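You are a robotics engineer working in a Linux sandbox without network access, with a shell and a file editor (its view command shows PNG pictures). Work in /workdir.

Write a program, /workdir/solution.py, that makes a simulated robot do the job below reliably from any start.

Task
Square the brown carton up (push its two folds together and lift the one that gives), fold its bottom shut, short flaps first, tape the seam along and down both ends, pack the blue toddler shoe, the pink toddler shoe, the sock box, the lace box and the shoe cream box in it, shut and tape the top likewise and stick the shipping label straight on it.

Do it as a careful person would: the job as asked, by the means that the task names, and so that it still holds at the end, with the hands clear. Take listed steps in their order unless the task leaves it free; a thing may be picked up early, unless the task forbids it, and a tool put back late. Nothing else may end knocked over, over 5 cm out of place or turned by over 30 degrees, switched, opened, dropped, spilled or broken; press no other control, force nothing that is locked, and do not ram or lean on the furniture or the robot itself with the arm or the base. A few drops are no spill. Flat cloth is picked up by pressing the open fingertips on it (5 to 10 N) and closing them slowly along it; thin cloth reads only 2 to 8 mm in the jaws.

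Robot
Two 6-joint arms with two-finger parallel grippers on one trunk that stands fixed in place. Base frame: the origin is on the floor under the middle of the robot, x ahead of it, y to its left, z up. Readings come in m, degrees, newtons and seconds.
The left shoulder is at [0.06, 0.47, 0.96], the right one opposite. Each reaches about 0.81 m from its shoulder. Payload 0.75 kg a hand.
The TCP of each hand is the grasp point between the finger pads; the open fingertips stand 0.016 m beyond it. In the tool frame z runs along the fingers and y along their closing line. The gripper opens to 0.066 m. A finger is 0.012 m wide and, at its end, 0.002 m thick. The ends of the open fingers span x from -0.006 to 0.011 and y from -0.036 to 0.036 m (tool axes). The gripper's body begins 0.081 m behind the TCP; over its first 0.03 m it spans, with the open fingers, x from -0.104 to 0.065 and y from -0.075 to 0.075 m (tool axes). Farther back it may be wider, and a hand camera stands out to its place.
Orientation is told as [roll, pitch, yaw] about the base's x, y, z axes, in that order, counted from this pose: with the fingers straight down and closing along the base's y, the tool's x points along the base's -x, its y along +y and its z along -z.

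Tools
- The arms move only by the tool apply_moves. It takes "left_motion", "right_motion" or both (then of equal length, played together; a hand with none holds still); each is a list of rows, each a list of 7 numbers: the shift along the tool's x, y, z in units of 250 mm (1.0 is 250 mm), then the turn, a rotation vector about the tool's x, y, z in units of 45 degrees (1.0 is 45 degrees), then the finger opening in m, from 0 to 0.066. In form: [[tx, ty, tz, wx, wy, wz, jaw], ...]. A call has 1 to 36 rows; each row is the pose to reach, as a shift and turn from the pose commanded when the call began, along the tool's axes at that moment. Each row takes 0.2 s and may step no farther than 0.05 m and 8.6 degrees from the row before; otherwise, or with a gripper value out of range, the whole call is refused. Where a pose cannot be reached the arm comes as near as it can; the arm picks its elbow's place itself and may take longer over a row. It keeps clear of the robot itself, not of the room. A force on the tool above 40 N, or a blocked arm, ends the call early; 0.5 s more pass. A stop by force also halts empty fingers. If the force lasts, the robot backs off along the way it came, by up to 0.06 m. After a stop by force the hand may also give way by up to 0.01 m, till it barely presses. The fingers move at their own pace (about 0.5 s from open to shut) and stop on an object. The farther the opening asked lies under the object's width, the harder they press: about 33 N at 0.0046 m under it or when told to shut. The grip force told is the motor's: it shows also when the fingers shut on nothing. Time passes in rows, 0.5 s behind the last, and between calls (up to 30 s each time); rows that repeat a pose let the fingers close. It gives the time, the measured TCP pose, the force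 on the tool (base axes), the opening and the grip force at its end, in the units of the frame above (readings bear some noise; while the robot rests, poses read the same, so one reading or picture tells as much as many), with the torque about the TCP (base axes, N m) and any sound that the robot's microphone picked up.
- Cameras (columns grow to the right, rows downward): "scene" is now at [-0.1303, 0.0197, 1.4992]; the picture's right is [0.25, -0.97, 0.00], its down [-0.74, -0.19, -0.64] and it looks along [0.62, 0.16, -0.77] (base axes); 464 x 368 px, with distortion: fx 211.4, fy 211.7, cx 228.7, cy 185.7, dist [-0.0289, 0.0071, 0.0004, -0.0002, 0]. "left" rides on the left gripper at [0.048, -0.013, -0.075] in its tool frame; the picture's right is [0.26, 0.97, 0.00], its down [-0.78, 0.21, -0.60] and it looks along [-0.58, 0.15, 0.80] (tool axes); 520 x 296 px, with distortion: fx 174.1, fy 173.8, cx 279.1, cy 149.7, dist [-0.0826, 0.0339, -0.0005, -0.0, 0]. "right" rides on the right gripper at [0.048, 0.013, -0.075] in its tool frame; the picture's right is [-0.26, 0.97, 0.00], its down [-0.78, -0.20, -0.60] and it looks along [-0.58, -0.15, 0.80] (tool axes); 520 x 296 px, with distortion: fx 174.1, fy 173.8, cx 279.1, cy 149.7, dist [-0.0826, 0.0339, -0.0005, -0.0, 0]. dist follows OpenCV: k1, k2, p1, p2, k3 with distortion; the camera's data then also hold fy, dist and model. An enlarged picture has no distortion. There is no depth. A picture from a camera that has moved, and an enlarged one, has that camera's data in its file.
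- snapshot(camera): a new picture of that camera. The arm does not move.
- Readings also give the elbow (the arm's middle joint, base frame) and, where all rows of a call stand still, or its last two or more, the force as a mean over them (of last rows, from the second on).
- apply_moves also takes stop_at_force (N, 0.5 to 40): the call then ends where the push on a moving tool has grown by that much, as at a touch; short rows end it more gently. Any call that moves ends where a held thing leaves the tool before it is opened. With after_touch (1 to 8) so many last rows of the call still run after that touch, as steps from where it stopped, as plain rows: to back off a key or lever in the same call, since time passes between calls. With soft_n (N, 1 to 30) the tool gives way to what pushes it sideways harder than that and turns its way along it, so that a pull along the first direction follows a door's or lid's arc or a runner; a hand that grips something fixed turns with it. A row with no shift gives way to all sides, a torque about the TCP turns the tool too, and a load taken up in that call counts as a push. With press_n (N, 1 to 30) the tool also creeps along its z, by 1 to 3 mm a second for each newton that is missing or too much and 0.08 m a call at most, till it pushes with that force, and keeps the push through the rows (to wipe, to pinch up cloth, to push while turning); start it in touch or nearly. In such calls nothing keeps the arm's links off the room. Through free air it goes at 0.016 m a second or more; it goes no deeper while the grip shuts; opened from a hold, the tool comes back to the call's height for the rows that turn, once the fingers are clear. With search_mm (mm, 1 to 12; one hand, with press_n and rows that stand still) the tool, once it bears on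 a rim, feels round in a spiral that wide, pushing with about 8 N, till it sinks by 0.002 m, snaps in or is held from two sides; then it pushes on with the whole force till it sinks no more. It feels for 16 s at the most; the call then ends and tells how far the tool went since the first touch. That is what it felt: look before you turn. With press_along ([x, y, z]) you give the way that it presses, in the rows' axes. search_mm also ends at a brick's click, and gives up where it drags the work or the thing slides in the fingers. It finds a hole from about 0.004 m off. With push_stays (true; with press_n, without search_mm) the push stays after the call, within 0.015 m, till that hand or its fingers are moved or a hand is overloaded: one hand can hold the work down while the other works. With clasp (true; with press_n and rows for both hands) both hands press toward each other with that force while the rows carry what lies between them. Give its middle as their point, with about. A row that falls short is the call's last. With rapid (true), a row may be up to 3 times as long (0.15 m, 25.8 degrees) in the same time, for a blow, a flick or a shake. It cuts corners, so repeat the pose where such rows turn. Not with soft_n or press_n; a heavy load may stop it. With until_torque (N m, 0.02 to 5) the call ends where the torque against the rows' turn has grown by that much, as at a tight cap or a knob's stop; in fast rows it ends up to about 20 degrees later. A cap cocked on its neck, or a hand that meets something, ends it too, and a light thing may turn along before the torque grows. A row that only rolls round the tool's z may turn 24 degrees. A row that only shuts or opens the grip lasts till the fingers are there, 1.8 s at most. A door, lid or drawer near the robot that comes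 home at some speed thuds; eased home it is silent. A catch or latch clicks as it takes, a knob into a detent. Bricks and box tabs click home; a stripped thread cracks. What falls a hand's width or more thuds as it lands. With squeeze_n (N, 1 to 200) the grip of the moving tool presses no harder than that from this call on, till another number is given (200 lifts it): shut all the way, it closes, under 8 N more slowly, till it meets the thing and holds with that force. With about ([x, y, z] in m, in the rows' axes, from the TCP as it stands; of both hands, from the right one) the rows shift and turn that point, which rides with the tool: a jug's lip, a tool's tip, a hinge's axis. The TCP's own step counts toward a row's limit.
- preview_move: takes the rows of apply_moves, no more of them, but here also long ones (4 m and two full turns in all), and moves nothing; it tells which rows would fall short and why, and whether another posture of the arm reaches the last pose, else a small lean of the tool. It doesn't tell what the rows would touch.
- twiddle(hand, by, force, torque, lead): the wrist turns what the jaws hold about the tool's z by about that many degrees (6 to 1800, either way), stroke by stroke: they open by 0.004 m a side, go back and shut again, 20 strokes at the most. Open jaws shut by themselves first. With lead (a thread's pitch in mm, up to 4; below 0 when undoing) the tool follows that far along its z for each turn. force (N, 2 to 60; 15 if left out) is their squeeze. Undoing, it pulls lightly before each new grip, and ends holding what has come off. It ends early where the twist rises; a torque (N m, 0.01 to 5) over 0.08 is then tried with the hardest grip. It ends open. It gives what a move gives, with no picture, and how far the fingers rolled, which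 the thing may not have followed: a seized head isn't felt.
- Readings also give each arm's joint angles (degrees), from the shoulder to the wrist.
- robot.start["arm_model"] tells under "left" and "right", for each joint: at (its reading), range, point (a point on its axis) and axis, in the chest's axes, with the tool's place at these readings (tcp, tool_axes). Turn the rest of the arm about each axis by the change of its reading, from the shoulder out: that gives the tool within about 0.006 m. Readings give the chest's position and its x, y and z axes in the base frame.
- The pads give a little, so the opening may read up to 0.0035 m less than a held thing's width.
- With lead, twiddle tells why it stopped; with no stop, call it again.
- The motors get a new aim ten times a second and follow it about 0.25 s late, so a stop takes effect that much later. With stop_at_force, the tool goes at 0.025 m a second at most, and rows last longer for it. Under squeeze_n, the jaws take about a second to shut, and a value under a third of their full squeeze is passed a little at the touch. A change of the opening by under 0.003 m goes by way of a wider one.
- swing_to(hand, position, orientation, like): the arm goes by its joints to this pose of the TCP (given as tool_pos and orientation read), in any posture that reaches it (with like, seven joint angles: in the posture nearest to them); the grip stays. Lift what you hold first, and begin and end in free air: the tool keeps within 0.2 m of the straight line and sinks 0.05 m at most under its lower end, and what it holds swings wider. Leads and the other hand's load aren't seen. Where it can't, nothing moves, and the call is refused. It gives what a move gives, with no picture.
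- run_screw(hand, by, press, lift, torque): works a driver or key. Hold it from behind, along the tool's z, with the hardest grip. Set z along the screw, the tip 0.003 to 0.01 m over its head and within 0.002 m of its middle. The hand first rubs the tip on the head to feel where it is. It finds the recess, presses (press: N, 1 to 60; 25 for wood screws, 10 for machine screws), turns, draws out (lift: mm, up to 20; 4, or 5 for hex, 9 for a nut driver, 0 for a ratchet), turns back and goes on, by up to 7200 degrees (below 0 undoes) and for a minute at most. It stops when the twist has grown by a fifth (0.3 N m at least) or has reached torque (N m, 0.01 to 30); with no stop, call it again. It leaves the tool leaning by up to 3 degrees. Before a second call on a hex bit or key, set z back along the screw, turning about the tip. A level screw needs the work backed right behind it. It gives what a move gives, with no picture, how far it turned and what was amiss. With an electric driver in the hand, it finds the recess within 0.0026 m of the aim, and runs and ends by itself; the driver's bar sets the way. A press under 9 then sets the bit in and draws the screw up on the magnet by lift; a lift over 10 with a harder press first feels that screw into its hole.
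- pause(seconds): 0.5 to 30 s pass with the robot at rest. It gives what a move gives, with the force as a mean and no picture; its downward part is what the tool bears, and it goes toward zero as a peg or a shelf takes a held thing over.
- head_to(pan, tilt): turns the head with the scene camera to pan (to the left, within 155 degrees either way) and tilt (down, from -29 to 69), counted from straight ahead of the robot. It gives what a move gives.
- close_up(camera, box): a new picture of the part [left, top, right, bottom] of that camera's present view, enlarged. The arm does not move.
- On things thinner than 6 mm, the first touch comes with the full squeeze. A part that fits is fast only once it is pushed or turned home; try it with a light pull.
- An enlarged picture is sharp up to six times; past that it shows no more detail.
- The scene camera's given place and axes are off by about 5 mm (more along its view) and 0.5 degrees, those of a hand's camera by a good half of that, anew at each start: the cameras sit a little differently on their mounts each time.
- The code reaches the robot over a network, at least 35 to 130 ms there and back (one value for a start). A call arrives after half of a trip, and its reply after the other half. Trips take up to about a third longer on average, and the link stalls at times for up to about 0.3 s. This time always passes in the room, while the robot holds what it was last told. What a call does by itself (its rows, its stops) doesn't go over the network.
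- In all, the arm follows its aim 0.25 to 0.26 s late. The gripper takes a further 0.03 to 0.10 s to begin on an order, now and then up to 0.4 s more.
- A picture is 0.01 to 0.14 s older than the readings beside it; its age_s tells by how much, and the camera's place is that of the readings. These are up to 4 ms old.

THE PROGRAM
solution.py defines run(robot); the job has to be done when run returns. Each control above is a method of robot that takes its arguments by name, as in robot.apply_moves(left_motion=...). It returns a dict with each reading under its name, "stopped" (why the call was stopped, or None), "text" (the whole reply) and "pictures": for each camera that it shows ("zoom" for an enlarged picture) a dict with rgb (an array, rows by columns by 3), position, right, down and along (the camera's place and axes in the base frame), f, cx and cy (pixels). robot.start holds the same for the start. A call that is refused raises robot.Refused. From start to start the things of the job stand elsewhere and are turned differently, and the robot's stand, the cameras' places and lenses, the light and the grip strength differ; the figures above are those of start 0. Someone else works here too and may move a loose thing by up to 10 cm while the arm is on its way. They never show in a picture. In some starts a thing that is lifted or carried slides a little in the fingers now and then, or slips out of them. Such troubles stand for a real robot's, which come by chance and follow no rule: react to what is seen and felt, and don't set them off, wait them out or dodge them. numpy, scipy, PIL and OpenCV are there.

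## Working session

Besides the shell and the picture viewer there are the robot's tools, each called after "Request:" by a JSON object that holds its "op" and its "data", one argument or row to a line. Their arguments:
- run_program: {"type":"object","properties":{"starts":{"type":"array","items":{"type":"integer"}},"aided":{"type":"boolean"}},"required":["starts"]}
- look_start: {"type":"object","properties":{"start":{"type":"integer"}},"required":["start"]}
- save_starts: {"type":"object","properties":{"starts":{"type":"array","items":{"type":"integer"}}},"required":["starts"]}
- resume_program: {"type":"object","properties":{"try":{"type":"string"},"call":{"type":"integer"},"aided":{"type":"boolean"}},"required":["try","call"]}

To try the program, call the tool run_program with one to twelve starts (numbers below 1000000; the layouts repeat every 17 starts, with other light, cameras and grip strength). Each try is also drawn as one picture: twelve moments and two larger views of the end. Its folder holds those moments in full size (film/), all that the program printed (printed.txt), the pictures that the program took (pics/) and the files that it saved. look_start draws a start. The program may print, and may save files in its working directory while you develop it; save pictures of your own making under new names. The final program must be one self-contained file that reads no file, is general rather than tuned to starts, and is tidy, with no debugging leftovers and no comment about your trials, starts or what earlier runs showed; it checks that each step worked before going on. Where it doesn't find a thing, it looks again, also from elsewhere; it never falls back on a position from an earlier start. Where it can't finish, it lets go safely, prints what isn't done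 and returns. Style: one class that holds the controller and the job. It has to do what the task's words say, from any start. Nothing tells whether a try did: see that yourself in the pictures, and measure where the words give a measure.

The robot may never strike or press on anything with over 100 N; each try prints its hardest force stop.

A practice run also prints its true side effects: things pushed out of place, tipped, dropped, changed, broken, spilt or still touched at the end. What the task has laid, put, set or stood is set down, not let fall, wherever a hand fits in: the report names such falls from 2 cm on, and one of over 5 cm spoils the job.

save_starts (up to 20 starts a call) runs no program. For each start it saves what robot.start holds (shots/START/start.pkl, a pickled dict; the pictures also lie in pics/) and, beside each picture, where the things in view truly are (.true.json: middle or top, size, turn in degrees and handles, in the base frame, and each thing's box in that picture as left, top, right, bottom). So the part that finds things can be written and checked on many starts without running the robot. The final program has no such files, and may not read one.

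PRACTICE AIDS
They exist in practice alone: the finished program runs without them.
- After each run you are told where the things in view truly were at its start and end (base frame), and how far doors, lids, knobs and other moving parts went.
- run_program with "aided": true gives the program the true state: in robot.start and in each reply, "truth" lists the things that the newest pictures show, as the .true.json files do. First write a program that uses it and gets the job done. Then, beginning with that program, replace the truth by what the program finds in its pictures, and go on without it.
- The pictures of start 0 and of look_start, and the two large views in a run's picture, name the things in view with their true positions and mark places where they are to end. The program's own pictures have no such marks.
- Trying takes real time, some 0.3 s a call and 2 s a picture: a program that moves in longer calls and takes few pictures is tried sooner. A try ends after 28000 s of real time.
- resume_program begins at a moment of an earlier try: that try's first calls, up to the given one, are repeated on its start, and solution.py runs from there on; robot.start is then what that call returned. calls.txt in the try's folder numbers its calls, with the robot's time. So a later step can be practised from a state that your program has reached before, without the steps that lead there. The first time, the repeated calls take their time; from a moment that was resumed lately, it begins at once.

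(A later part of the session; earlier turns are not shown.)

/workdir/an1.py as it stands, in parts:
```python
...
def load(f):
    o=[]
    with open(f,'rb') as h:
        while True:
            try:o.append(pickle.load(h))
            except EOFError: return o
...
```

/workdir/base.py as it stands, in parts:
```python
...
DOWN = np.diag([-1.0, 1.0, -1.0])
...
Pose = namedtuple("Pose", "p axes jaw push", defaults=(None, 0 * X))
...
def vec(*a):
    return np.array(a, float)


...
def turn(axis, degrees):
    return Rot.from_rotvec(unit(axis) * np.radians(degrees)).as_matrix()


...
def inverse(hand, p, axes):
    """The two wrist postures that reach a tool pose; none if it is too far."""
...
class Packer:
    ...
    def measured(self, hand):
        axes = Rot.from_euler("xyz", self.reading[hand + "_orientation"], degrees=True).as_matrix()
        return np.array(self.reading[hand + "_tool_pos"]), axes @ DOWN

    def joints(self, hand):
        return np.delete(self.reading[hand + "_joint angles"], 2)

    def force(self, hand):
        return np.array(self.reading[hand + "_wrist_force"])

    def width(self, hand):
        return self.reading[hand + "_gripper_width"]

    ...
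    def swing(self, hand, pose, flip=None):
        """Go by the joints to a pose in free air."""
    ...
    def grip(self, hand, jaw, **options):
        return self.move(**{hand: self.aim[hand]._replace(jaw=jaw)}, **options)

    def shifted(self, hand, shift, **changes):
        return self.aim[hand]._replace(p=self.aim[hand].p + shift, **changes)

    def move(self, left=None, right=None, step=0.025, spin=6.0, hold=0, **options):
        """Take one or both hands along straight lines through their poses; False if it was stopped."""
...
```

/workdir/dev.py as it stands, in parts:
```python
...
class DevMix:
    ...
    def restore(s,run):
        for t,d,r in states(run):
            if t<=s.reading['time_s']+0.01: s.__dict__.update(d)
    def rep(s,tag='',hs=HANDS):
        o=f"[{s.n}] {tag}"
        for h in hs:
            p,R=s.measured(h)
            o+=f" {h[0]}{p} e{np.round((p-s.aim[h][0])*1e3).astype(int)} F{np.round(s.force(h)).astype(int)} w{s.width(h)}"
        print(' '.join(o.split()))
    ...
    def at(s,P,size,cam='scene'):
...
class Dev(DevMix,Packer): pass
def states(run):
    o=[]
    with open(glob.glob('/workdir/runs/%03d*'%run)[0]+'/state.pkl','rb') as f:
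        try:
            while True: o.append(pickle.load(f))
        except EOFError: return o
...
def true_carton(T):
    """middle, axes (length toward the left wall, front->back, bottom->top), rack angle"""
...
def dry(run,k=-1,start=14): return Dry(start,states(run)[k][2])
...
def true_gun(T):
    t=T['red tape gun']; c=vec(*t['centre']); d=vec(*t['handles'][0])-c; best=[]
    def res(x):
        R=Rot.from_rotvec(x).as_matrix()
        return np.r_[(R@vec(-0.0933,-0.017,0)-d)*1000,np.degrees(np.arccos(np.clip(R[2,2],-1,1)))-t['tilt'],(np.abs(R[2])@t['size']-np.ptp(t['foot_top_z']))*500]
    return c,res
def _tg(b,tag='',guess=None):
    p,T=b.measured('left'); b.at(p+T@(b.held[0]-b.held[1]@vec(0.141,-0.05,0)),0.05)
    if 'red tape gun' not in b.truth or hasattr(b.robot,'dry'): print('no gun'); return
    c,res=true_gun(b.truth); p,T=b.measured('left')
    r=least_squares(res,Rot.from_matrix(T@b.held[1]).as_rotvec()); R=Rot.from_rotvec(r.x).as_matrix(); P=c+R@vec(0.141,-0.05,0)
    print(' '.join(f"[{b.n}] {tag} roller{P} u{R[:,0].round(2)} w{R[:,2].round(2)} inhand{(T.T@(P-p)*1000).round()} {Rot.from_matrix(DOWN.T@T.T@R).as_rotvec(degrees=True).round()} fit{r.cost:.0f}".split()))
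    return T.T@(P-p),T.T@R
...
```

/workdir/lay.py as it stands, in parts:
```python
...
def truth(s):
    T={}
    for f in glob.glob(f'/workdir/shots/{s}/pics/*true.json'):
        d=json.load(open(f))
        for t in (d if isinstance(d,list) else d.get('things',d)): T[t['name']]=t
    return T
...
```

Request:
{"op": "resume_program", "data": {
  "try": "026_start14",
  "call": 97,
  "aided": true
}}

```text
start 14: the program ran to its end; ended at 159 s after 2 calls; force stops 0; side effects: pk carton back bottom is still touched; pk carton front bottom is still touched; pk gun is still touched; picture: runs/027_start14/film.png
truly, at the start (base frame, m): blue toddler shoe middle [0.444, -0.457, 0.781], turned 1.0 degrees; brown carton inside top [0.405, 0.13, 0.828], turned -90.0 degrees; pink toddler shoe middle [0.594, -0.331, 0.781], turned -108.0 degrees; sock box middle [0.459, -0.301, 0.756], turned 68.0 degrees; lace box middle [0.327, -0.352, 0.752], turned -81.0 degrees; shoe cream box middle [0.485, -0.392, 0.757], turned -89.0 degrees; shipping label middle [0.685, 0.235, 0.815], turned -90.0 degrees; brown carton back bottom flap middle [0.356, -0.04, 0.752], turned to 0.0 degrees (shut 90.0, open 0.0); brown carton front bottom flap middle [0.356, 0.13, 0.742], turned to 0.0 degrees (shut 90.0, open 0.0); brown carton right wall middle [0.455, -0.08, 0.745], turned to 2.0 degrees (shut 90.0, open 0.0); brown carton right bottom flap middle [0.36, -0.08, 0.745], turned to -0.0 degrees (shut 90.0, open 0.0); brown carton left bottom flap middle [0.36, 0.17, 0.749], turned to 0.0 degrees (shut 90.0, open 0.0); brown carton back wall middle [0.455, -0.04, 0.752], turned to 178.0 degrees (shut 90.0, open 0.0); brown carton left wall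 middle [0.455, 0.17, 0.749], turned to 2.0 degrees (shut 90.0, open 0.0); brown carton back top flap middle [0.554, -0.04, 0.752], turned to 0.0 degrees (shut 90.0, open 0.0); brown carton front top flap middle [0.554, 0.13, 0.742], turned to 0.0 degrees (shut 90.0, open 0.0)
truly, at the end (base frame, m): brown carton middle [0.295, 0.171, 0.881], turned -134.0 degrees; blue toddler shoe middle [0.444, -0.457, 0.781], turned 1.0 degrees; brown carton inside top [0.358, 0.111, 0.931], turned -134.0 degrees; pink toddler shoe middle [0.594, -0.331, 0.781], turned -108.0 degrees; sock box middle [0.459, -0.301, 0.756], turned 68.0 degrees; lace box middle [0.327, -0.352, 0.752], turned -81.0 degrees; shoe cream box middle [0.485, -0.392, 0.757], turned -89.0 degrees; shipping label middle [0.685, 0.235, 0.815], turned -90.0 degrees; brown carton back bottom flap middle [0.387, 0.078, 0.937], turned to 90.3 degrees (shut 90.0, open 0.0); brown carton front bottom flap middle [0.326, 0.141, 0.937], turned to 89.7 degrees (shut 90.0, open 0.0); brown carton back wall middle [0.418, 0.048, 0.881], turned to 91.1 degrees (shut 90.0, open 0.0); red tape gun middle [0.384, 0.277, 1.035], turned -41.0 degrees; brown carton right bottom flap middle [0.299, 0.049, 0.933], turned to 90.0 degrees (shut 90.0, open 0.0); brown carton left wall middle [0.445, 0.2, 0.881], turned to 88.9 degrees (shut 90.0, open 0.0); brown carton right wall middle [0.269, 0.018, 0.881], turned to 88.9 degrees (shut 90.0, open 0.0); brown carton left top flap middle [0.445, 0.2, 0.787], turned to 0.3 degrees (shut 90.0, open 0.0)
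truly, parts that move: brown carton back bottom flap turns from 90 (shut) to 0 (open) degrees: 0 at the start, 0 to 90.3 on the way, 90.3 at the end; brown carton front bottom flap turns from 90 (shut) to 0 (open) degrees: 0 at the start, 0 to 90.3 on the way, 89.7 at the end; brown carton right wall turns from 90 (shut) to 0 (open) degrees: 2 at the start, 2 to 91.1 on the way, 88.9 at the end; brown carton right bottom flap turns from 90 (shut) to 0 (open) degrees: -0 at the start, -0 to 90 on the way, 90 at the end; brown carton left bottom flap turns from 90 (shut) to 0 (open) degrees: 0 at the start, 0 to 0 on the way, 0 at the end; brown carton back wall turns from 90 (shut) to 0 (open) degrees: 178 at the start, 88.9 to 178 on the way, 91.1 at the end; brown carton left wall turns from 90 (shut) to 0 (open) degrees: 2 at the start, 2 to 88.9 on the way, 88.9 at the end; brown carton back top flap turns from 90 (shut) to 0 (open) degrees: 0 at the start, -1.8 to 1.1 on the way, -0.3 at the end
16 ['brown carton', 'blue toddler shoe', 'brown carton inside', 'pink toddler shoe', 'sock box', 'lace box', 'shoe cream box', 'shipping label', 'brown carton back bottom flap', 'brown carton left bottom flap', 'brown carton front bottom flap', 'brown carton back wall', 'red tape gun', 'brown carton right bottom flap', 'brown carton left wall', 'brown carton right wall']
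no gun
16 ['brown carton', 'blue toddler shoe', 'brown carton inside', 'pink toddler shoe', 'sock box', 'lace box', 'shoe cream box', 'shipping label', 'brown carton back bottom flap', 'brown carton front bottom flap', 'brown carton back wall', 'red tape gun', 'brown carton right bottom flap', 'brown carton left wall', 'brown carton right wall', 'brown carton back top flap'] {'name': 'red tape gun', 'centre': [0.384, 0.277, 1.035], 'size': [0.307, 0.125, 0.058], 'yaw': -41.0, 'tilt': 114, 'foot_top_z': [0.88, 1.189], 'handles': [[0.368, 0.314, 1.121]]}
```

```bash
cd /workdir; python3 - <<'E'
s=open('dev.py').read()
s=s.replace("""    p,T=b.measured('left'); b.at(p+T@(b.held[0]-b.held[1]@vec(0.141,-0.05,0)),0.05)
""","").replace("hasattr(b.robot,'dry'): print('no gun'); return","isinstance(b.robot,Dry): return")
open('dev.py','w').write(s)
E
cat > solution.py <<'E'
import sys
sys.path.insert(0,'/workdir')
from dev import *
def run(robot):
    b=Dev(robot); b.restore(26)
    b.held=b.tg('hang') or (b.held[0]@turn(Y,-24).T,turn(Y,24)@b.held[1])
    if isinstance(robot,Dry): b.held=(b.held[1]@vec(0.188,-0.033,0),b.held[1])
    c,A=b.see('',0); top=c+0.0573*Z
    def gun(y,z,lean=0,F=(0,0),x=0):
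        T=A@turn(X,-lean)@np.column_stack([-Z,-Y,-X])@b.held[1].T
        return Pose(top+A@vec(x,y,z)-T@b.held[0],T,0,3.5*Z+A@vec(0,*F))
    def see(t,y=-0.13,z=-0.02,p=1):
        c,_=b.see(t,p,top+A@vec(0,y,z),0.25); h=b.tg()
        if h: print('   local',(A.T@(b.measured('left')[0]+b.measured('left')[1]@h[0]-c-0.0573*Z)*1000).round())
        return h or b.held
    b.move(left=[b.shifted('left',0.09*Z),gun(-0.05,0.06,x=-0.1),gun(-0.18,0.05),gun(-0.17,-0.055)]); b.held=see('pre')
    b.move(left=gun(-0.141,-0.055),step=0.005); see('touch')
    b.move(left=gun(-0.135,-0.055,F=(3,0)),step=0.005); see('press')
    b.move(left=gun(-0.135,-0.03,F=(3,2)),step=0.005); see('up1')
    b.move(left=gun(-0.135,-0.0,F=(3,2)),step=0.005); see('up2')
    b.move(left=[gun(-0.132,0.01,F=(2,0)),gun(-0.12,0.012,F=(3,-4)),gun(-0.08,0.012,F=(3,-5))],step=0.005); see('top')
if __name__=='__main__': run(dry(26))
E
python3 solution.py | grep -v '^\['
```

```text
Traceback (most recent call last):
  File "/workdir/solution.py", line 22, in <module>
    if __name__=='__main__': run(dry(26))
                             ~~~^^^^^^^^^
  File "/workdir/solution.py", line 16, in run
    b.move(left=[b.shifted('left',0.09*Z),gun(-0.05,0.06,x=-0.1),gun(-0.18,0.05),gun(-0.17,-0.055)]); b.held=see('pre')
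    ~~~~~~^^^^^^^^^^^^^^^^^^^^^^^^^^^^^^^^^^^^^^^^^^^^^^^^^^^^^^^^^^^^^^^^^^^^^^^^^^^^^^^^^^^^^^^^^^
  File "/workdir/base.py", line 175, in move
    orders = {h: self.orders(h, rows[h][1:] + rows[h][-1:] * hold) for h in ways}
                 ~~~~~~~~~~~^^^^^^^^^^^^^^^^^^^^^^^^^^^^^^^^^^^^^^
  File "/workdir/base.py", line 195, in orders
    raise Failure(f"the {hand} arm cannot follow its way at {np.round(pose.p, 3)} {np.round(before)} {q}")
base.Failure: the left arm cannot follow its way at [0.301 0.22  1.188] [ 39. -41. 133.  34.   8. 146.] [ 48.951 -40.4   130.762 154.26  -11.456  26.212]
```

Request:
{"op": "resume_program", "data": {
  "try": "026_start14",
  "call": 97,
  "aided": true
}}

```text
start 14: the program crashed; ended at 159 s after 0 calls; force stops 0; side effects: pk carton back bottom is still touched; pk carton front bottom is still touched; pk gun is still touched; picture: runs/028_start14/film.png
truly, at the start (base frame, m): blue toddler shoe middle [0.444, -0.457, 0.781], turned 1.0 degrees; brown carton inside top [0.405, 0.13, 0.828], turned -90.0 degrees; pink toddler shoe middle [0.594, -0.331, 0.781], turned -108.0 degrees; sock box middle [0.459, -0.301, 0.756], turned 68.0 degrees; lace box middle [0.327, -0.352, 0.752], turned -81.0 degrees; shoe cream box middle [0.485, -0.392, 0.757], turned -89.0 degrees; shipping label middle [0.685, 0.235, 0.815], turned -90.0 degrees; brown carton back bottom flap middle [0.356, -0.04, 0.752], turned to 0.0 degrees (shut 90.0, open 0.0); brown carton front bottom flap middle [0.356, 0.13, 0.742], turned to 0.0 degrees (shut 90.0, open 0.0); brown carton right wall middle [0.455, -0.08, 0.745], turned to 2.0 degrees (shut 90.0, open 0.0); brown carton right bottom flap middle [0.36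, -0.08, 0.745], turned to -0.0 degrees (shut 90.0, open 0.0); brown carton left bottom flap middle [0.36, 0.17, 0.749], turned to 0.0 degrees (shut 90.0, open 0.0); brown carton back wall middle [0.455, -0.04, 0.752], turned to 178.0 degrees (shut 90.0, open 0.0); brown carton left wall middle [0.455, 0.17, 0.749], turned to 2.0 degrees (shut 90.0, open 0.0); brown carton back top flap middle [0.554, -0.04, 0.752], turned to 0.0 degrees (shut 90.0, open 0.0); brown carton front top flap middle [0.554, 0.13, 0.742], turned to 0.0 degrees (shut 90.0, open 0.0)
truly, at the end (base frame, m): brown carton middle [0.295, 0.171, 0.881], turned -134.0 degrees; blue toddler shoe middle [0.444, -0.457, 0.781], turned 1.0 degrees; brown carton inside top [0.358, 0.111, 0.931], turned -134.0 degrees; pink toddler shoe middle [0.594, -0.331, 0.781], turned -108.0 degrees; sock box middle [0.459, -0.301, 0.756], turned 68.0 degrees; lace box middle [0.327, -0.352, 0.752], turned -81.0 degrees; shoe cream box middle [0.485, -0.392, 0.757], turned -89.0 degrees; shipping label middle [0.685, 0.235, 0.815], turned -90.0 degrees; brown carton back bottom flap middle [0.387, 0.078, 0.937], turned to 90.3 degrees (shut 90.0, open 0.0); brown carton front bottom flap middle [0.326, 0.141, 0.937], turned to 89.7 degrees (shut 90.0, open 0.0); brown carton back wall middle [0.418, 0.048, 0.881], turned to 91.1 degrees (shut 90.0, open 0.0); red tape gun middle [0.384, 0.277, 1.035], turned -41.0 degrees; brown carton right bottom flap middle [0.299, 0.049, 0.933], turned to 90.0 degrees (shut 90.0, open 0.0); brown carton left wall middle [0.445, 0.2, 0.881], turned to 88.9 degrees (shut 90.0, open 0.0); brown carton right wall middle [0.269, 0.018, 0.881], turned to 88.9 degrees (shut 90.0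, open 0.0); brown carton left top flap middle [0.445, 0.2, 0.787], turned to 0.3 degrees (shut 90.0, open 0.0)
truly, parts that move: brown carton back bottom flap turns from 90 (shut) to 0 (open) degrees: 0 at the start, 0 to 90.3 on the way, 90.3 at the end; brown carton front bottom flap turns from 90 (shut) to 0 (open) degrees: 0 at the start, 0 to 89.7 on the way, 89.7 at the end; brown carton right wall turns from 90 (shut) to 0 (open) degrees: 2 at the start, 2 to 88.9 on the way, 88.9 at the end; brown carton right bottom flap turns from 90 (shut) to 0 (open) degrees: -0 at the start, -0 to 90 on the way, 90 at the end; brown carton left bottom flap turns from 90 (shut) to 0 (open) degrees: 0 at the start, 0 to 0 on the way, 0 at the end; brown carton back wall turns from 90 (shut) to 0 (open) degrees: 178 at the start, 91.1 to 178 on the way, 91.1 at the end; brown carton left wall turns from 90 (shut) to 0 (open) degrees: 2 at the start, 2 to 88.9 on the way, 88.9 at the end; brown carton back top flap turns from 90 (shut) to 0 (open) degrees: 0 at the start, 0 to 0 on the way, 0 at the end
[54] hang roller[0.455 0.282 0.904] u[ 0.29 -0.25 -0.92] w[-0.75 0.54 -0.38] inhand[-195. -51. 79.] [-7. 23. 0.] fit2
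[54] l[0.362 0.298 1.098] e[ 2 -2 -2] F[ 5 0 -4] w0.0218 r[0.387 0.116 0.956] e[0 0 7] F[ 1 1 11] w0.0659
[54]  c[0.357 0.109 0.881] yaw-44 ax[ 0. -0. -1.] bbf=90 bw=91 fbf=90 lbf=90 lw=89 rbf=90 rw=89
Traceback (most recent call last):
  File "solution.py", line 16, in run
    b.move(left=[b.shifted('left',0.09*Z),gun(-0.05,0.06,x=-0.1),gun(-0.18,0.05),gun(-0.17,-0.055)]); b.held=see('pre')
    ~~~~~~^^^^^^^^^^^^^^^^^^^^^^^^^^^^^^^^^^^^^^^^^^^^^^^^^^^^^^^^^^^^^^^^^^^^^^^^^^^^^^^^^^^^^^^^^^
  File "/workdir/base.py", line 175, in move
    orders = {h: self.orders(h, rows[h][1:] + rows[h][-1:] * hold) for h in ways}
                 ~~~~~~~~~~~^^^^^^^^^^^^^^^^^^^^^^^^^^^^^^^^^^^^^^
  File "/workdir/base.py", line 195, in orders
    raise Failure(f"the {hand} arm cannot follow its way at {np.round(pose.p, 3)} {np.round(before)} {q}")
base.Failure: the left arm cannot follow its way at [0.287 0.206 1.2  ] [ 43. -41. 130.  19.  11. 161.] [ 51.403 -40.068 127.96  164.839 -13.993  15.61 ]
```

```bash
cd /workdir; python3 mont.py - 3 440 'g:pics/*zoom.png'; tail -1 runs/028*/calls.txt
```

```text
97 158.5 s snapshotTraceback (most recent call last):
  File "/workdir/mont.py", line 17, in <module>
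    h=max(i.shape[0] for i in ims); rows=-(-len(ims)//cols)
ValueError: max() iterable argument is empty
```

View /workdir/pics/a.png

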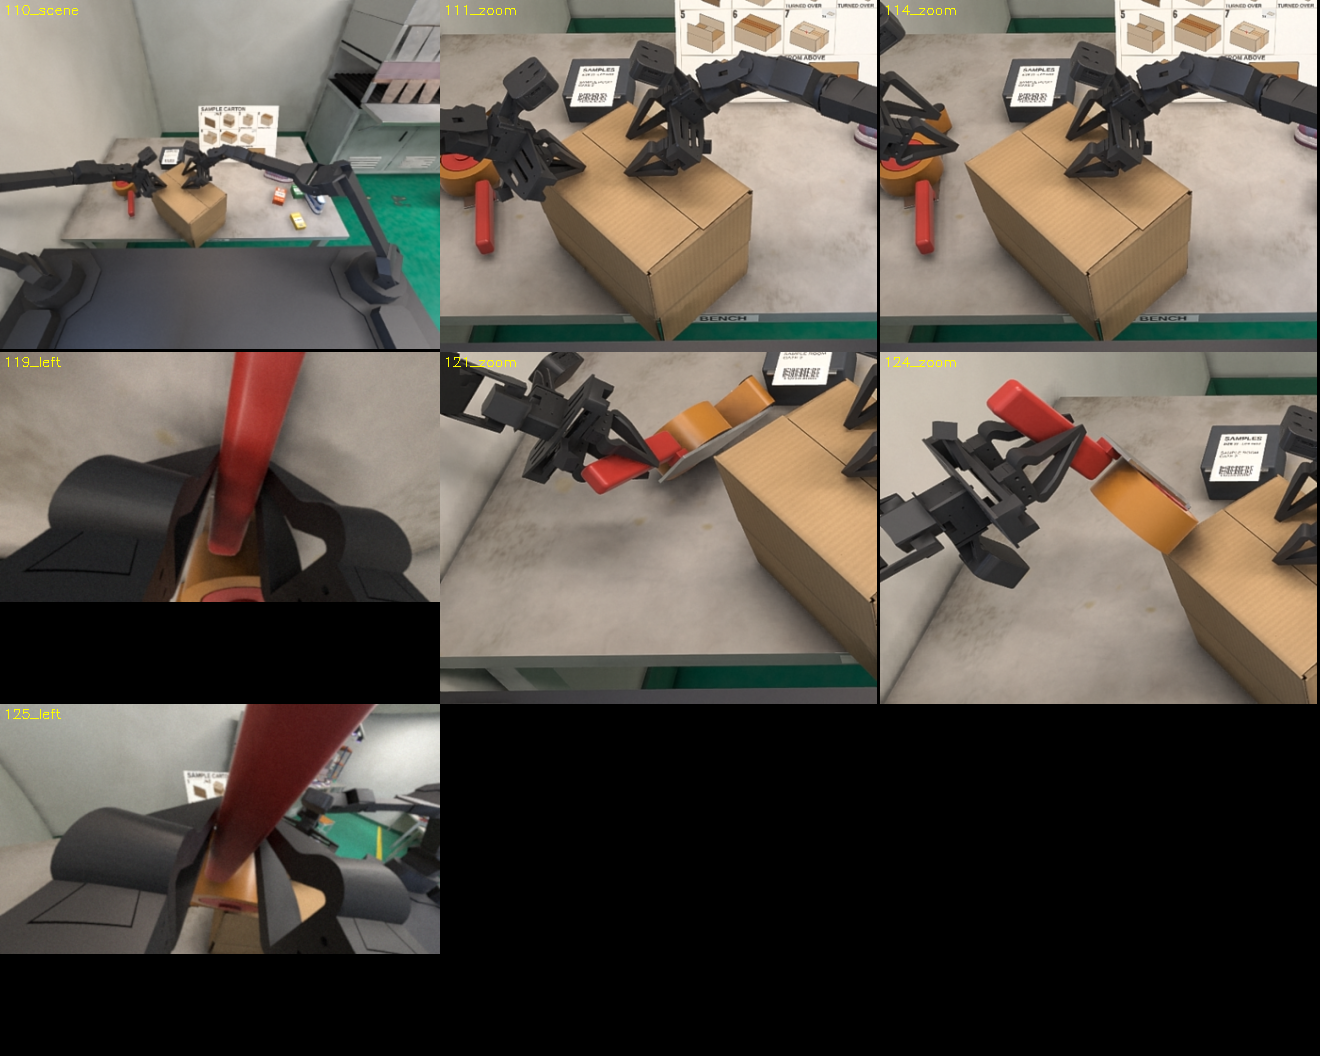

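```bash
cd /workdir; cat > an4.py <<'E'
from dev import *
s=pickle.load(open('shots/14/start.pkl','rb')); m=s['arm_model']['left']; print([j['range'] for j in (m['joints'] if 'joints' in m else m.values()) if isinstance(j,dict)] or m.get('range'))
for ztop in (0.938,0.855):
 for piv in (0,25,45):
  A=turn(Z,-42); top=vec(0.357,0.1,ztop); H=turn(Y,piv)@DOWN.T; held=(H@vec(0.188,-0.033,0),H)
  o=''
  for y,z,lean in ((-0.14,-0.055,0),(-0.14,0.01,0),(-0.07,0.01,5),(0,0.01,20),(0.07,0.01,35),(0.14,0.01,50),(0.14,-0.07,55)):
    T=A@turn(X,-lean)@np.column_stack([-Z,-Y,-X])@H.T; p=top+A@vec(0,y,z)-T@held[0]
    o+=' '+str(inverse('left',p,T)[0][[0,3,4,5]].round().astype(int).tolist()).replace(' ','')
  print(ztop,piv,round(T[2,2],2),o)
E
python3 an4.py
```

```text
[[-175.0, 175.0], [-104.0, 70.0], [0.0, 0.0], [2.0, 178.0], [-175.0, 175.0], [-105.0, 126.0], [-175.0, 175.0]]
0.938 0 0.0  [85,-121,53,-45] [85,-113,48,-58] [73,-124,39,-44] [51,-160,27,2] [26,150,32,61] [7,128,46,92] [5,136,59,82]
0.938 25 -0.24  [83,-73,38,-91] [83,-60,43,-108] [70,-53,30,-114] [45,23,15,177] [19,75,37,130] [1,83,58,129] [-1,93,61,114]
0.938 45 -0.41  [79,-34,51,-129] [79,-29,61,-137] [67,-18,52,-147] [41,21,46,179] [17,51,60,153] [0,64,77,146] [-2,70,75,134]
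0.855 0 0.0  [85,-129,61,-31] [85,-123,55,-41] [73,-137,50,-26] [51,-167,45,11] [26,159,49,49] [7,137,57,76] [5,140,69,71]
0.855 25 -0.24  [83,-92,36,-67] [83,-77,38,-86] [70,-82,24,-81] [45,116,6,83] [19,98,36,103] [1,93,57,112] [-1,101,62,99]
0.855 45 -0.41  [79,-43,39,-116] [79,-35,48,-126] [67,-24,37,-140] [41,29,32,169] [17,60,51,137] [0,68,71,133] [-2,74,71,121]
```

```bash
cd /workdir; sed -n 82,92p runs/026*/calls.txt | tr '\n' ';'
cat > solution.py <<'E'
import sys
sys.path.insert(0,'/workdir')
from dev import *
def run(robot):
    b=Dev(robot); b.restore(26)
    c,A=b.see('',0); top=c+0.0573*Z
    G=turn(Z,10); H=vec(0.474,0.409,0.762)+G@vec(-0.047,-0.017,0); T=G@turn(Z,180)@DOWN
    b.swing('left',Pose(H+0.2*Z,T,0.05),flip=False)
    b.move(left=Pose(H+0.05*Z,T)); b.move(left=Pose(H,T),step=0.01); b.grip('left',0); b.rep('grip',['left'])
    b.held=(T.T@G@vec(0.188,-0.033,0.007),T.T@G)
    b.move(left=[Pose(H+0.2*Z,T,0,3.5*Z),Pose(vec(0.4,0.36,1.14),T,0,3.5*Z)]); b.at(H+0.25*Z,0.6); b.held=b.tg('lift') or b.held
    s=np.sign(b.joints('left')[5])
    b.move(left=[Pose(vec(0.4,0.36,1.14),turn(Z,-s*a)@T,0,3.5*Z) for a in (90,180)]); b.at(H+0.25*Z,0.6)
    b.held=b.tg('swung') or (turn(Y,-40)@b.held[0],turn(Y,-40)@b.held[1])
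    def gun(y,z,lean=0,F=(0,0),x=0):
        T=A@turn(X,-lean)@np.column_stack([-Z,-Y,-X])@b.held[1].T
        return Pose(top+A@vec(x,y,z)-T@b.held[0],T,0,3.5*Z+A@vec(0,*F))
    def see(t,y=-0.13,z=-0.02,p=1):
        c,_=b.see(t,p,top+A@vec(0,y,z),0.3); h=b.tg()
        if h: print('   local',(A.T@(b.measured('left')[0]+b.measured('left')[1]@h[0]-c-0.0573*Z)*1000).round())
        return h or b.held
    b.move(left=[gun(-0.05,0.06,x=-0.1),gun(-0.18,0.05)]); b.held=see('over')
    b.move(left=gun(-0.17,-0.055)); b.held=see('pre')
    b.move(left=gun(-0.141,-0.055),step=0.005); see('touch',p=0)
    b.move(left=gun(-0.135,-0.055,F=(3,0)),step=0.005); see('press')
    b.move(left=gun(-0.135,-0.03,F=(3,2)),step=0.005); see('up1')
    b.move(left=gun(-0.135,-0.0,F=(3,2)),step=0.005); see('up2')
    b.move(left=[gun(-0.132,0.01,F=(2,0)),gun(-0.12,0.012,F=(3,-4)),gun(-0.08,0.012,F=(3,-5))],step=0.005); see('top')
if __name__=='__main__': run(dry(26,3))
E
python3 solution.py | grep -v '^\['
```

```text
82 138.4 s apply_moves;83 140.8 s apply_moves;84 140.9 s snapshot;85 141.0 s close_up;86 142.0 s apply_moves;87 143.6 s apply_moves;88 143.7 s close_up;89 147.8 s apply_moves;90 149.6 s apply_moves;91 150.6 s apply_moves;92 150.7 s snapshot;  swing l [  13    6  100    0   72 -156]
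```

Request:
{"op": "resume_program", "data": {
  "try": "026_start14",
  "call": 88,
  "aided": true
}}

```text
start 14: the program ran to its end; ended at 180 s after 23 calls; force stops 0; side effects: pk carton back bottom is still touched; pk carton front bottom is still touched; pk gun is still touched; picture: runs/029_start14/film.png
truly, at the start (base frame, m): blue toddler shoe middle [0.444, -0.457, 0.781], turned 1.0 degrees; brown carton inside top [0.405, 0.13, 0.828], turned -90.0 degrees; pink toddler shoe middle [0.594, -0.331, 0.781], turned -108.0 degrees; sock box middle [0.459, -0.301, 0.756], turned 68.0 degrees; lace box middle [0.327, -0.352, 0.752], turned -81.0 degrees; shoe cream box middle [0.485, -0.392, 0.757], turned -89.0 degrees; shipping label middle [0.685, 0.235, 0.815], turned -90.0 degrees; brown carton back bottom flap middle [0.356, -0.04, 0.752], turned to 0.0 degrees (shut 90.0, open 0.0); brown carton front bottom flap middle [0.356, 0.13, 0.742], turned to 0.0 degrees (shut 90.0, open 0.0); brown carton right wall middle [0.455, -0.08, 0.745], turned to 2.0 degrees (shut 90.0, open 0.0); brown carton right bottom flap middle [0.36, -0.08, 0.745], turned to -0.0 degrees (shut 90.0, open 0.0); brown carton left bottom flap middle [0.36, 0.17, 0.749], turned to 0.0 degrees (shut 90.0, open 0.0); brown carton back wall middle [0.455, -0.04, 0.752], turned to 178.0 degrees (shut 90.0, open 0.0); brown carton left wall middle [0.455, 0.17, 0.749], turned to 2.0 degrees (shut 90.0, open 0.0); brown carton back top flap middle [0.554, -0.04, 0.752], turned to 0.0 degrees (shut 90.0, open 0.0); brown carton front top flap middle [0.554, 0.13, 0.742], turned to 0.0 degrees (shut 90.0, open 0.0)
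truly, at the end (base frame, m): brown carton middle [0.297, 0.174, 0.881], turned -134.0 degrees; blue toddler shoe middle [0.444, -0.457, 0.781], turned 1.0 degrees; brown carton inside top [0.359, 0.114, 0.931], turned -134.0 degrees; pink toddler shoe middle [0.594, -0.331, 0.781], turned -108.0 degrees; sock box middle [0.459, -0.301, 0.756], turned 68.0 degrees; lace box middle [0.327, -0.352, 0.752], turned -81.0 degrees; shoe cream box middle [0.485, -0.392, 0.757], turned -89.0 degrees; shipping label middle [0.685, 0.235, 0.815], turned -90.0 degrees; brown carton back bottom flap middle [0.386, 0.079, 0.937], turned to 90.3 degrees (shut 90.0, open 0.0); brown carton front bottom flap middle [0.328, 0.144, 0.937], turned to 89.7 degrees (shut 90.0, open 0.0); brown carton back wall middle [0.417, 0.049, 0.881], turned to 92.3 degrees (shut 90.0, open 0.0); brown carton right bottom flap middle [0.3, 0.05, 0.933], turned to 90.0 degrees (shut 90.0, open 0.0); red tape gun middle [0.24, -0.001, 1.091], turned -124.0 degrees; brown carton right wall middle [0.269, 0.02, 0.881], turned to 87.7 degrees (shut 90.0, open 0.0); brown carton front top flap middle [0.298, 0.173, 0.783], turned to 1.9 degrees (shut 90.0, open 0.0); brown carton right top flap middle [0.269, 0.021, 0.787], turned to -0.0 degrees (shut 90.0, open 0.0)
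truly, parts that move: brown carton back bottom flap turns from 90 (shut) to 0 (open) degrees: 0 at the start, 0 to 90.3 on the way, 90.3 at the end; brown carton front bottom flap turns from 90 (shut) to 0 (open) degrees: 0 at the start, 0 to 90.3 on the way, 89.7 at the end; brown carton right wall turns from 90 (shut) to 0 (open) degrees: 2 at the start, 2 to 91.1 on the way, 87.7 at the end; brown carton right bottom flap turns from 90 (shut) to 0 (open) degrees: -0 at the start, -0 to 90 on the way, 90 at the end; brown carton left bottom flap turns from 90 (shut) to 0 (open) degrees: 0 at the start, 0 to 90 on the way, 90 at the end; brown carton back wall turns from 90 (shut) to 0 (open) degrees: 178 at the start, 88.9 to 178 on the way, 92.3 at the end; brown carton left wall turns from 90 (shut) to 0 (open) degrees: 2 at the start, 2 to 2 on the way, 2 at the end; brown carton back top flap turns from 90 (shut) to 0 (open) degrees: 0 at the start, -1.8 to 1.1 on the way, -1.2 at the end
 153.] [ 72. 4. -163.] fit0
[58] l[ 0.216 -0.054 1.207] e[ 0 0 -3] F[ 0 7 -10] w0.021 r[0.386 0.116 0.956] e[-1 -1 7] F[ 1 0 12] w0.0659
[58] over c[0.357 0.112 0.881] yaw-44 ax[ 0.  0. -1.] bbf=90 btf=-1 bw=92 fbf=90 ftf=2 rbf=90 rw=88
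[58] roller[ 0.25 -0.016 0.969] u[ 0.04 -0.02 -1. ] w[-0.62 0.78 -0.03] inhand[163. 49. 175.] [-75. 6. 161.] fit0
   local [  12. -166.   30.]
[60] l[ 0.22 -0.057 1.116] e[ 1 -2 -6] F[ 1 -8 0] w0.0216 r[0.386 0.116 0.956] e[-1 -1 8] F[ 0 0 10] w0.0659
[60] pre c[0.357 0.112 0.881] yaw-44 ax[ 0.  0. -1.] bbf=90 btf=-1 bw=92 fbf=90 ftf=2 rbf=90 rw=88
[60] roller[ 0.237 -0.003 0.878] u[-0.01 0.02 -1. ] w[-0.81 0.59 0.02] inhand[168. 53. 171.] [ 75. 6. -162.] fit0
   local [  -7. -165.  -61.]
[61] l[ 0.233 -0.037 1.119] e[ 1 -1 -4] F[ 2 -8 -1] w0.0216 r[0.386 0.116 0.956] e[-1 -1 8] F[ 0 1 12] w0.0659
[61] touch c[0.357 0.112 0.881] yaw-44 ax[ 0.  0. -1.] bbf=90 btf=-1 bw=92 fbf=90 ftf=2 rbf=90 rw=88
[61] roller[0.257 0.011 0.88 ] u[ 0. 0. -1.] w[-0.71 0.71 0. ] inhand[169. 51. 170.] [ 75. 5. -162.] fit0
   local [  -1. -142.  -59.]
[63] l[ 0.239 -0.032 1.12 ] e[ 2 -1 -3] F[ 0 -9 -2] w0.0216 r[0.386 0.116 0.956] e[-1 -1 8] F[ 0 1 10] w0.0659
[63] press c[0.357 0.112 0.881] yaw-44 ax[ 0.  0. -1.] bbf=90 btf=-1 bw=92 fbf=90 ftf=2 rbf=90 rw=88
[63] roller[0.259 0.01 0.881] u[-0.02 -0.02 -1. ] w[-0.68 0.74 -0. ] inhand[166. 48. 172.] [ 76. 0. -163.] fit0
   local [   1. -141.  -58.]
[65] l[ 0.24 -0.029 1.149] e[4 2 1] F[-3 5 -9] w0.0216 r[0.386 0.116 0.956] e[-1 -1 8] F[ 2 0 10] w0.0659
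[65] up1 c[0.357 0.112 0.881] yaw-44 ax[ 0.  0. -1.] bbf=90 btf=-1 bw=92 fbf=90 ftf=2 rbf=90 rw=88
[65] roller[0.261 0.008 0.91 ] u[-0.01 -0.04 -1. ] w[-0.68 0.74 -0.02] inhand[165. 45. 173.] [ 76. -1. -162.] fit0
   local [   3. -142.  -28.]
[67] l[ 0.242 -0.028 1.181] e[5 3 3] F[-3 6 -8] w0.0216 r[0.386 0.116 0.956] e[-1 -1 8] F[ 0 1 11] w0.0659
[67] up2 c[0.357 0.112 0.881] yaw-44 ax[ 0.  0. -1.] bbf=90 btf=-1 bw=92 fbf=90 ftf=2 rbf=90 rw=88
[67] roller[0.263 0.01 0.942] u[-0.01 -0.03 -1. ] w[-0.7 0.72 -0.02] inhand[166. 44. 172.] [ 76. 1. -162.] fit0
   local [   3. -139.    3.]
!! 68 heard rip
[69] l[ 0.263 -0.001 1.186] e[-12 -9 -4] F[ -2 -11 2] w0.0229 r[0.386 0.116 0.956] e[-1 -1 8] F[ 0 0 10] w0.0659
[69] top c[0.357 0.112 0.881] yaw-44 ax[ 0.  0. -1.] bbf=90 btf=-1 bw=92 fbf=90 ftf=2 rbf=90 rw=88
[69] roller[0.263 0.014 0.944] u[-0.09 -0.13 -0.99] w[-0.68 0.73 -0.04] inhand[162. 22. 179.] [ 77. -2. -156.] fit0
   local [   1. -136.    5.]
```

```bash
cd /workdir; python3 mont.py - 3 440 'g:pics/*zoom.png'; tail -1 runs/029*/calls.txt
```

```text
/workdir/runs/029_start14 9 (1056, 1320, 3)
111 179.8 s close_up
```

View /workdir/pics/a.png

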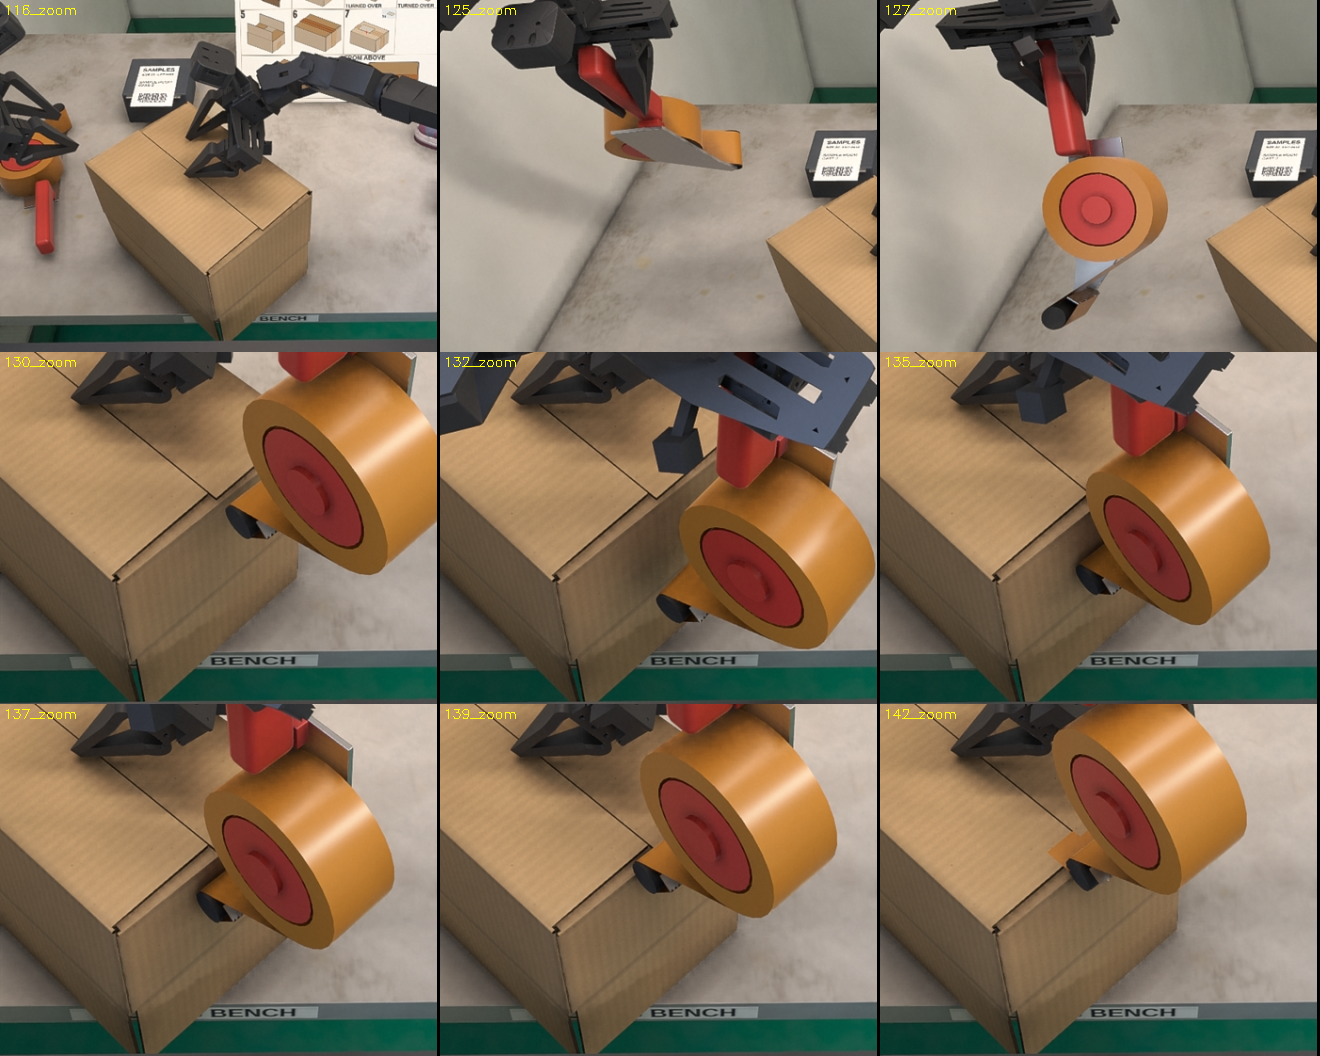

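```bash
cd /workdir; head -8 runs/029*/printed.txt | cut -c1-170; sed -n '98,111p' runs/029*/calls.txt | tr '\n' ';'; python3 -c "
from dev import *
print(states(29)[-1][2]['text'][-300:])"
cat >> dev.py <<'E'
def _gunkit(b,c,A):
    top=c+0.0573*Z
    def gun(y,z,lean=0,F=(0,0),x=0):
        T=A@turn(X,-lean)@np.column_stack([-Z,-Y,-X])@b.held[1].T
        return Pose(top+A@vec(x,y,z)-T@b.held[0],T,0,3.5*Z+A@vec(0,*F))
    def see(t,y=-0.12,z=-0.01,p=1,size=0.22):
        if p: b.at(top+A@vec(0,y,z),size)
        if isinstance(b.robot,Dry) or 'red tape gun' not in b.truth: return b.held
        cc,R,phi,_=true_carton(b.truth); g,res=true_gun(b.truth); p,T=b.measured('left'); B=turn(Z,np.degrees(np.arctan2(-R[0,0],R[1,0])))
        W=Rot.from_rotvec(least_squares(res,Rot.from_matrix(T@b.held[1]).as_rotvec()).x).as_matrix(); P=g+W@vec(0.141,-0.05,0); u=B.T@W[:,0]
        fl=[t['now'] for n,t in b.truth.items() if 'flap' in n and ('front' in n or 'back' in n) and t['now']>20]
        print(' '.join(f"[{b.n}] {t} roller{(B.T@(P-cc-0.0573*Z)*1000).round()} lean{np.degrees(np.arctan2(-u[1],-u[2])):.0f} side{np.degrees(np.arcsin(u[0])):.0f} inhand{(T.T@(P-p)*1000).round()} e{(A.T@(p-b.aim['left'].p)*1000).round()} F{(A.T@b.force('left')).round()} M{(A.T@b.reading['left_wrist_torque']).round(1)} w{b.width('left')} box{(A.T@(cc-c)*1000).round()} {fl}".replace('. ',' ').replace('.]',']').split()))
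        return T.T@(P-p),T.T@W
    return gun,see
DevMix.gunkit=_gunkit
E
cp solution.py exp29.py; cat > solution.py <<'E'
import sys
sys.path.insert(0,'/workdir')
from dev import *
def run(robot):
    b=Dev(robot); b.restore(29)
    gun,see=b.gunkit(*b.see('',0))
    see('now',size=0.15)
    b.move(left=gun(-0.12,0.012),step=0.005); see('relax',size=0.15)
    b.move(left=gun(-0.12,0.04),step=0.005); see('up',size=0.15)
    b.move(left=gun(-0.10,0.07,15),step=0.005); see('up')
if __name__=='__main__': run(dry(29))
E
python3 solution.py | grep -v '^\['
```

```text
[46] l[0.355 0.268 1.029] e[-2 0 -1] F[ 0 -1 -3] w0.0655 r[0.388 0.116 0.956] e[1 0 7] F[ 2 2 12] w0.0659
[46]  c[0.357 0.112 0.881] yaw-44 ax[ 0.  0. -1.] bbf=90 bw=92 fbf=90 lbf=90 lw=88 rbf=90 rw=88
[51] grip l[0.43 0.386 0.76 ] e[-1 2 -2] F[-1 0 3] w0.0225
[54] lift roller[0.535 0.343 0.962] u[ 0.54 0.06 -0.84] w[0.83 0.14 0.54] inhand[132. 40. 176.] [-85. -2. 156.] fit0
[56] swung roller[0.238 0.367 0.987] u[-0.66 -0.11 -0.75] w[-0.73 -0.18 0.66] inhand[161. 36. 153.] [ 72. 4. -163.] fit0
[58] l[ 0.216 -0.054 1.207] e[ 0 0 -3] F[ 0 7 -10] w0.021 r[0.386 0.116 0.956] e[-1 -1 7] F[ 1 0 12] w0.0659
[58] over c[0.357 0.112 0.881] yaw-44 ax[ 0.  0. -1.] bbf=90 btf=-1 bw=92 fbf=90 ftf=2 rbf=90 rw=88
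[58] roller[ 0.25 -0.016 0.969] u[ 0.04 -0.02 -1. ] w[-0.62 0.78 -0.03] inhand[163. 49. 175.] [-75. 6. 161.] fit0
98 163.1 s close_up;99 167.7 s apply_moves;100 167.8 s close_up;101 169.2 s apply_moves;102 169.3 s close_up;103 171.2 s apply_moves;104 172.2 s apply_moves;105 172.3 s close_up;106 174.0 s apply_moves;107 174.1 s close_up;108 176.1 s apply_moves;109 176.2 s close_up;110 179.7 s apply_moves;111 179.8 s close_up;right_elbow: [0.2161, -0.2731, 1.1341]
left joints allow a turn about the tool's z of: [190.0, -150.0]
chest position: [-0.0002, -0.0002, 0.9601]
chest axes: [[1.0, 0.0, 0.0002], [0.0, 1.0, 0.0002], [-0.0002, -0.0002, 1.0]]
head pan, tilt: [-0.6, 45.7]
heard: rip
stops so far: 1, the hardest at 40 N
!! 71 heard rip
!! 73 heard rip
!! 75 heard rip
```

Request:
{"op": "resume_program", "data": {
  "try": "029_start14",
  "call": 111,
  "aided": true
}}

```text
start 14: the program ran to its end; ended at 188 s after 8 calls; force stops 0; side effects: pk carton back bottom is still touched; pk carton front bottom is still touched; pk gun is still touched; picture: runs/030_start14/film.png
truly, at the start (base frame, m): blue toddler shoe middle [0.444, -0.457, 0.781], turned 1.0 degrees; brown carton inside top [0.405, 0.13, 0.828], turned -90.0 degrees; pink toddler shoe middle [0.594, -0.331, 0.781], turned -108.0 degrees; sock box middle [0.459, -0.301, 0.756], turned 68.0 degrees; lace box middle [0.327, -0.352, 0.752], turned -81.0 degrees; shoe cream box middle [0.485, -0.392, 0.757], turned -89.0 degrees; shipping label middle [0.685, 0.235, 0.815], turned -90.0 degrees; brown carton back bottom flap middle [0.356, -0.04, 0.752], turned to 0.0 degrees (shut 90.0, open 0.0); brown carton front bottom flap middle [0.356, 0.13, 0.742], turned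 to 0.0 degrees (shut 90.0, open 0.0); brown carton right wall middle [0.455, -0.08, 0.745], turned to 2.0 degrees (shut 90.0, open 0.0); brown carton right bottom flap middle [0.36, -0.08, 0.745], turned to -0.0 degrees (shut 90.0, open 0.0); brown carton left bottom flap middle [0.36, 0.17, 0.749], turned to 0.0 degrees (shut 90.0, open 0.0); brown carton back wall middle [0.455, -0.04, 0.752], turned to 178.0 degrees (shut 90.0, open 0.0); brown carton left wall middle [0.455, 0.17, 0.749], turned to 2.0 degrees (shut 90.0, open 0.0); brown carton back top flap middle [0.554, -0.04, 0.752], turned to 0.0 degrees (shut 90.0, open 0.0); brown carton front top flap middle [0.554, 0.13, 0.742], turned to 0.0 degrees (shut 90.0, open 0.0)
truly, at the end (base frame, m): brown carton middle [0.298, 0.174, 0.881], turned -134.0 degrees; blue toddler shoe middle [0.444, -0.457, 0.781], turned 1.0 degrees; brown carton inside top [0.36, 0.113, 0.931], turned -134.0 degrees; pink toddler shoe middle [0.594, -0.331, 0.781], turned -108.0 degrees; sock box middle [0.459, -0.301, 0.756], turned 68.0 degrees; lace box middle [0.327, -0.352, 0.752], turned -81.0 degrees; shoe cream box middle [0.485, -0.392, 0.757], turned -89.0 degrees; shipping label middle [0.685, 0.235, 0.815], turned -90.0 degrees; brown carton back bottom flap middle [0.387, 0.078, 0.937], turned to 90.3 degrees (shut 90.0, open 0.0); brown carton left bottom flap middle [0.415, 0.172, 0.933], turned to 90.0 degrees (shut 90.0, open 0.0); brown carton front bottom flap middle [0.329, 0.144, 0.937], turned to 89.7 degrees (shut 90.0, open 0.0); brown carton back wall middle [0.418, 0.048, 0.881], turned to 92.3 degrees (shut 90.0, open 0.0); brown carton right bottom flap middle [0.301, 0.05, 0.933], turned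 to 90.0 degrees (shut 90.0, open 0.0); red tape gun middle [0.299, 0.072, 1.165], turned -151.0 degrees; brown carton left wall middle [0.446, 0.202, 0.881], turned to 87.7 degrees (shut 90.0, open 0.0); brown carton right wall middle [0.27, 0.02, 0.881], turned to 87.7 degrees (shut 90.0, open 0.0)
truly, parts that move: brown carton back bottom flap turns from 90 (shut) to 0 (open) degrees: 0 at the start, 0 to 90.3 on the way, 90.3 at the end; brown carton front bottom flap turns from 90 (shut) to 0 (open) degrees: 0 at the start, 0 to 90.1 on the way, 89.7 at the end; brown carton right wall turns from 90 (shut) to 0 (open) degrees: 2 at the start, 2 to 87.7 on the way, 87.7 at the end; brown carton right bottom flap turns from 90 (shut) to 0 (open) degrees: -0 at the start, -0 to 90 on the way, 90 at the end; brown carton left bottom flap turns from 90 (shut) to 0 (open) degrees: 0 at the start, 0 to 90 on the way, 90 at the end; brown carton back wall turns from 90 (shut) to 0 (open) degrees: 178 at the start, 92.3 to 178 on the way, 92.3 at the end; brown carton left wall turns from 90 (shut) to 0 (open) degrees: 2 at the start, 2 to 87.7 on the way, 87.7 at the end; brown carton back top flap turns from 90 (shut) to 0 (open) degrees: 0 at the start, 0 to 0 on the way, 0 at the end
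[66] l[0.281 0.011 1.187] e[45 42 9] F[ 1 -7 4] w0.0216 r[0.386 0.116 0.956] e[-1 0 7] F[ 1 1 11] w0.0659
[66]  c[0.357 0.112 0.881] yaw-44 ax[ 0.  0. -1.] bbf=90 btf=-1 bw=92 fbf=90 ftf=2 rbf=90 rw=88
[68] now roller[ 1 -85 12] lean2 side-0 inhand[165 40 170] e[ 3 61 9] F[ 6 -4 4] M[0.1 0.1 0.1] w0.0216 box[ 0 -0 -0] [90.3, 90.1]
[70] relax roller[ -9 -79 17] lean2 side-1 inhand[165 40 169] e[-4 53 1] F[ 3 -3 -4] M[-0.1 -0.1 0 ] w0.0216 box[ 0 -0 -0] [90.3, 89.8]
[72] up roller[-17 -76 45] lean1 side-2 inhand[168 40 166] e[-5 55 1] F[ -7 2 -10] M[-0.1 -0 0 ] w0.0216 box[ 1 -0 -0] [90.3, 89.8]
[74] up roller[-23 -65 77] lean17 side-5 inhand[166 36 159] e[-3 48 -8] F[-1 -2 -7] M[-0.2 0.1 0.1] w0.0218 box[ 1 0 -0] [90.3, 89.7]
```

```bash
cd /workdir; python3 mont.py - 4 400 'g:pics/*zoom.png'
```

```text
/workdir/runs/030_start14 5 (640, 1600, 3)
```

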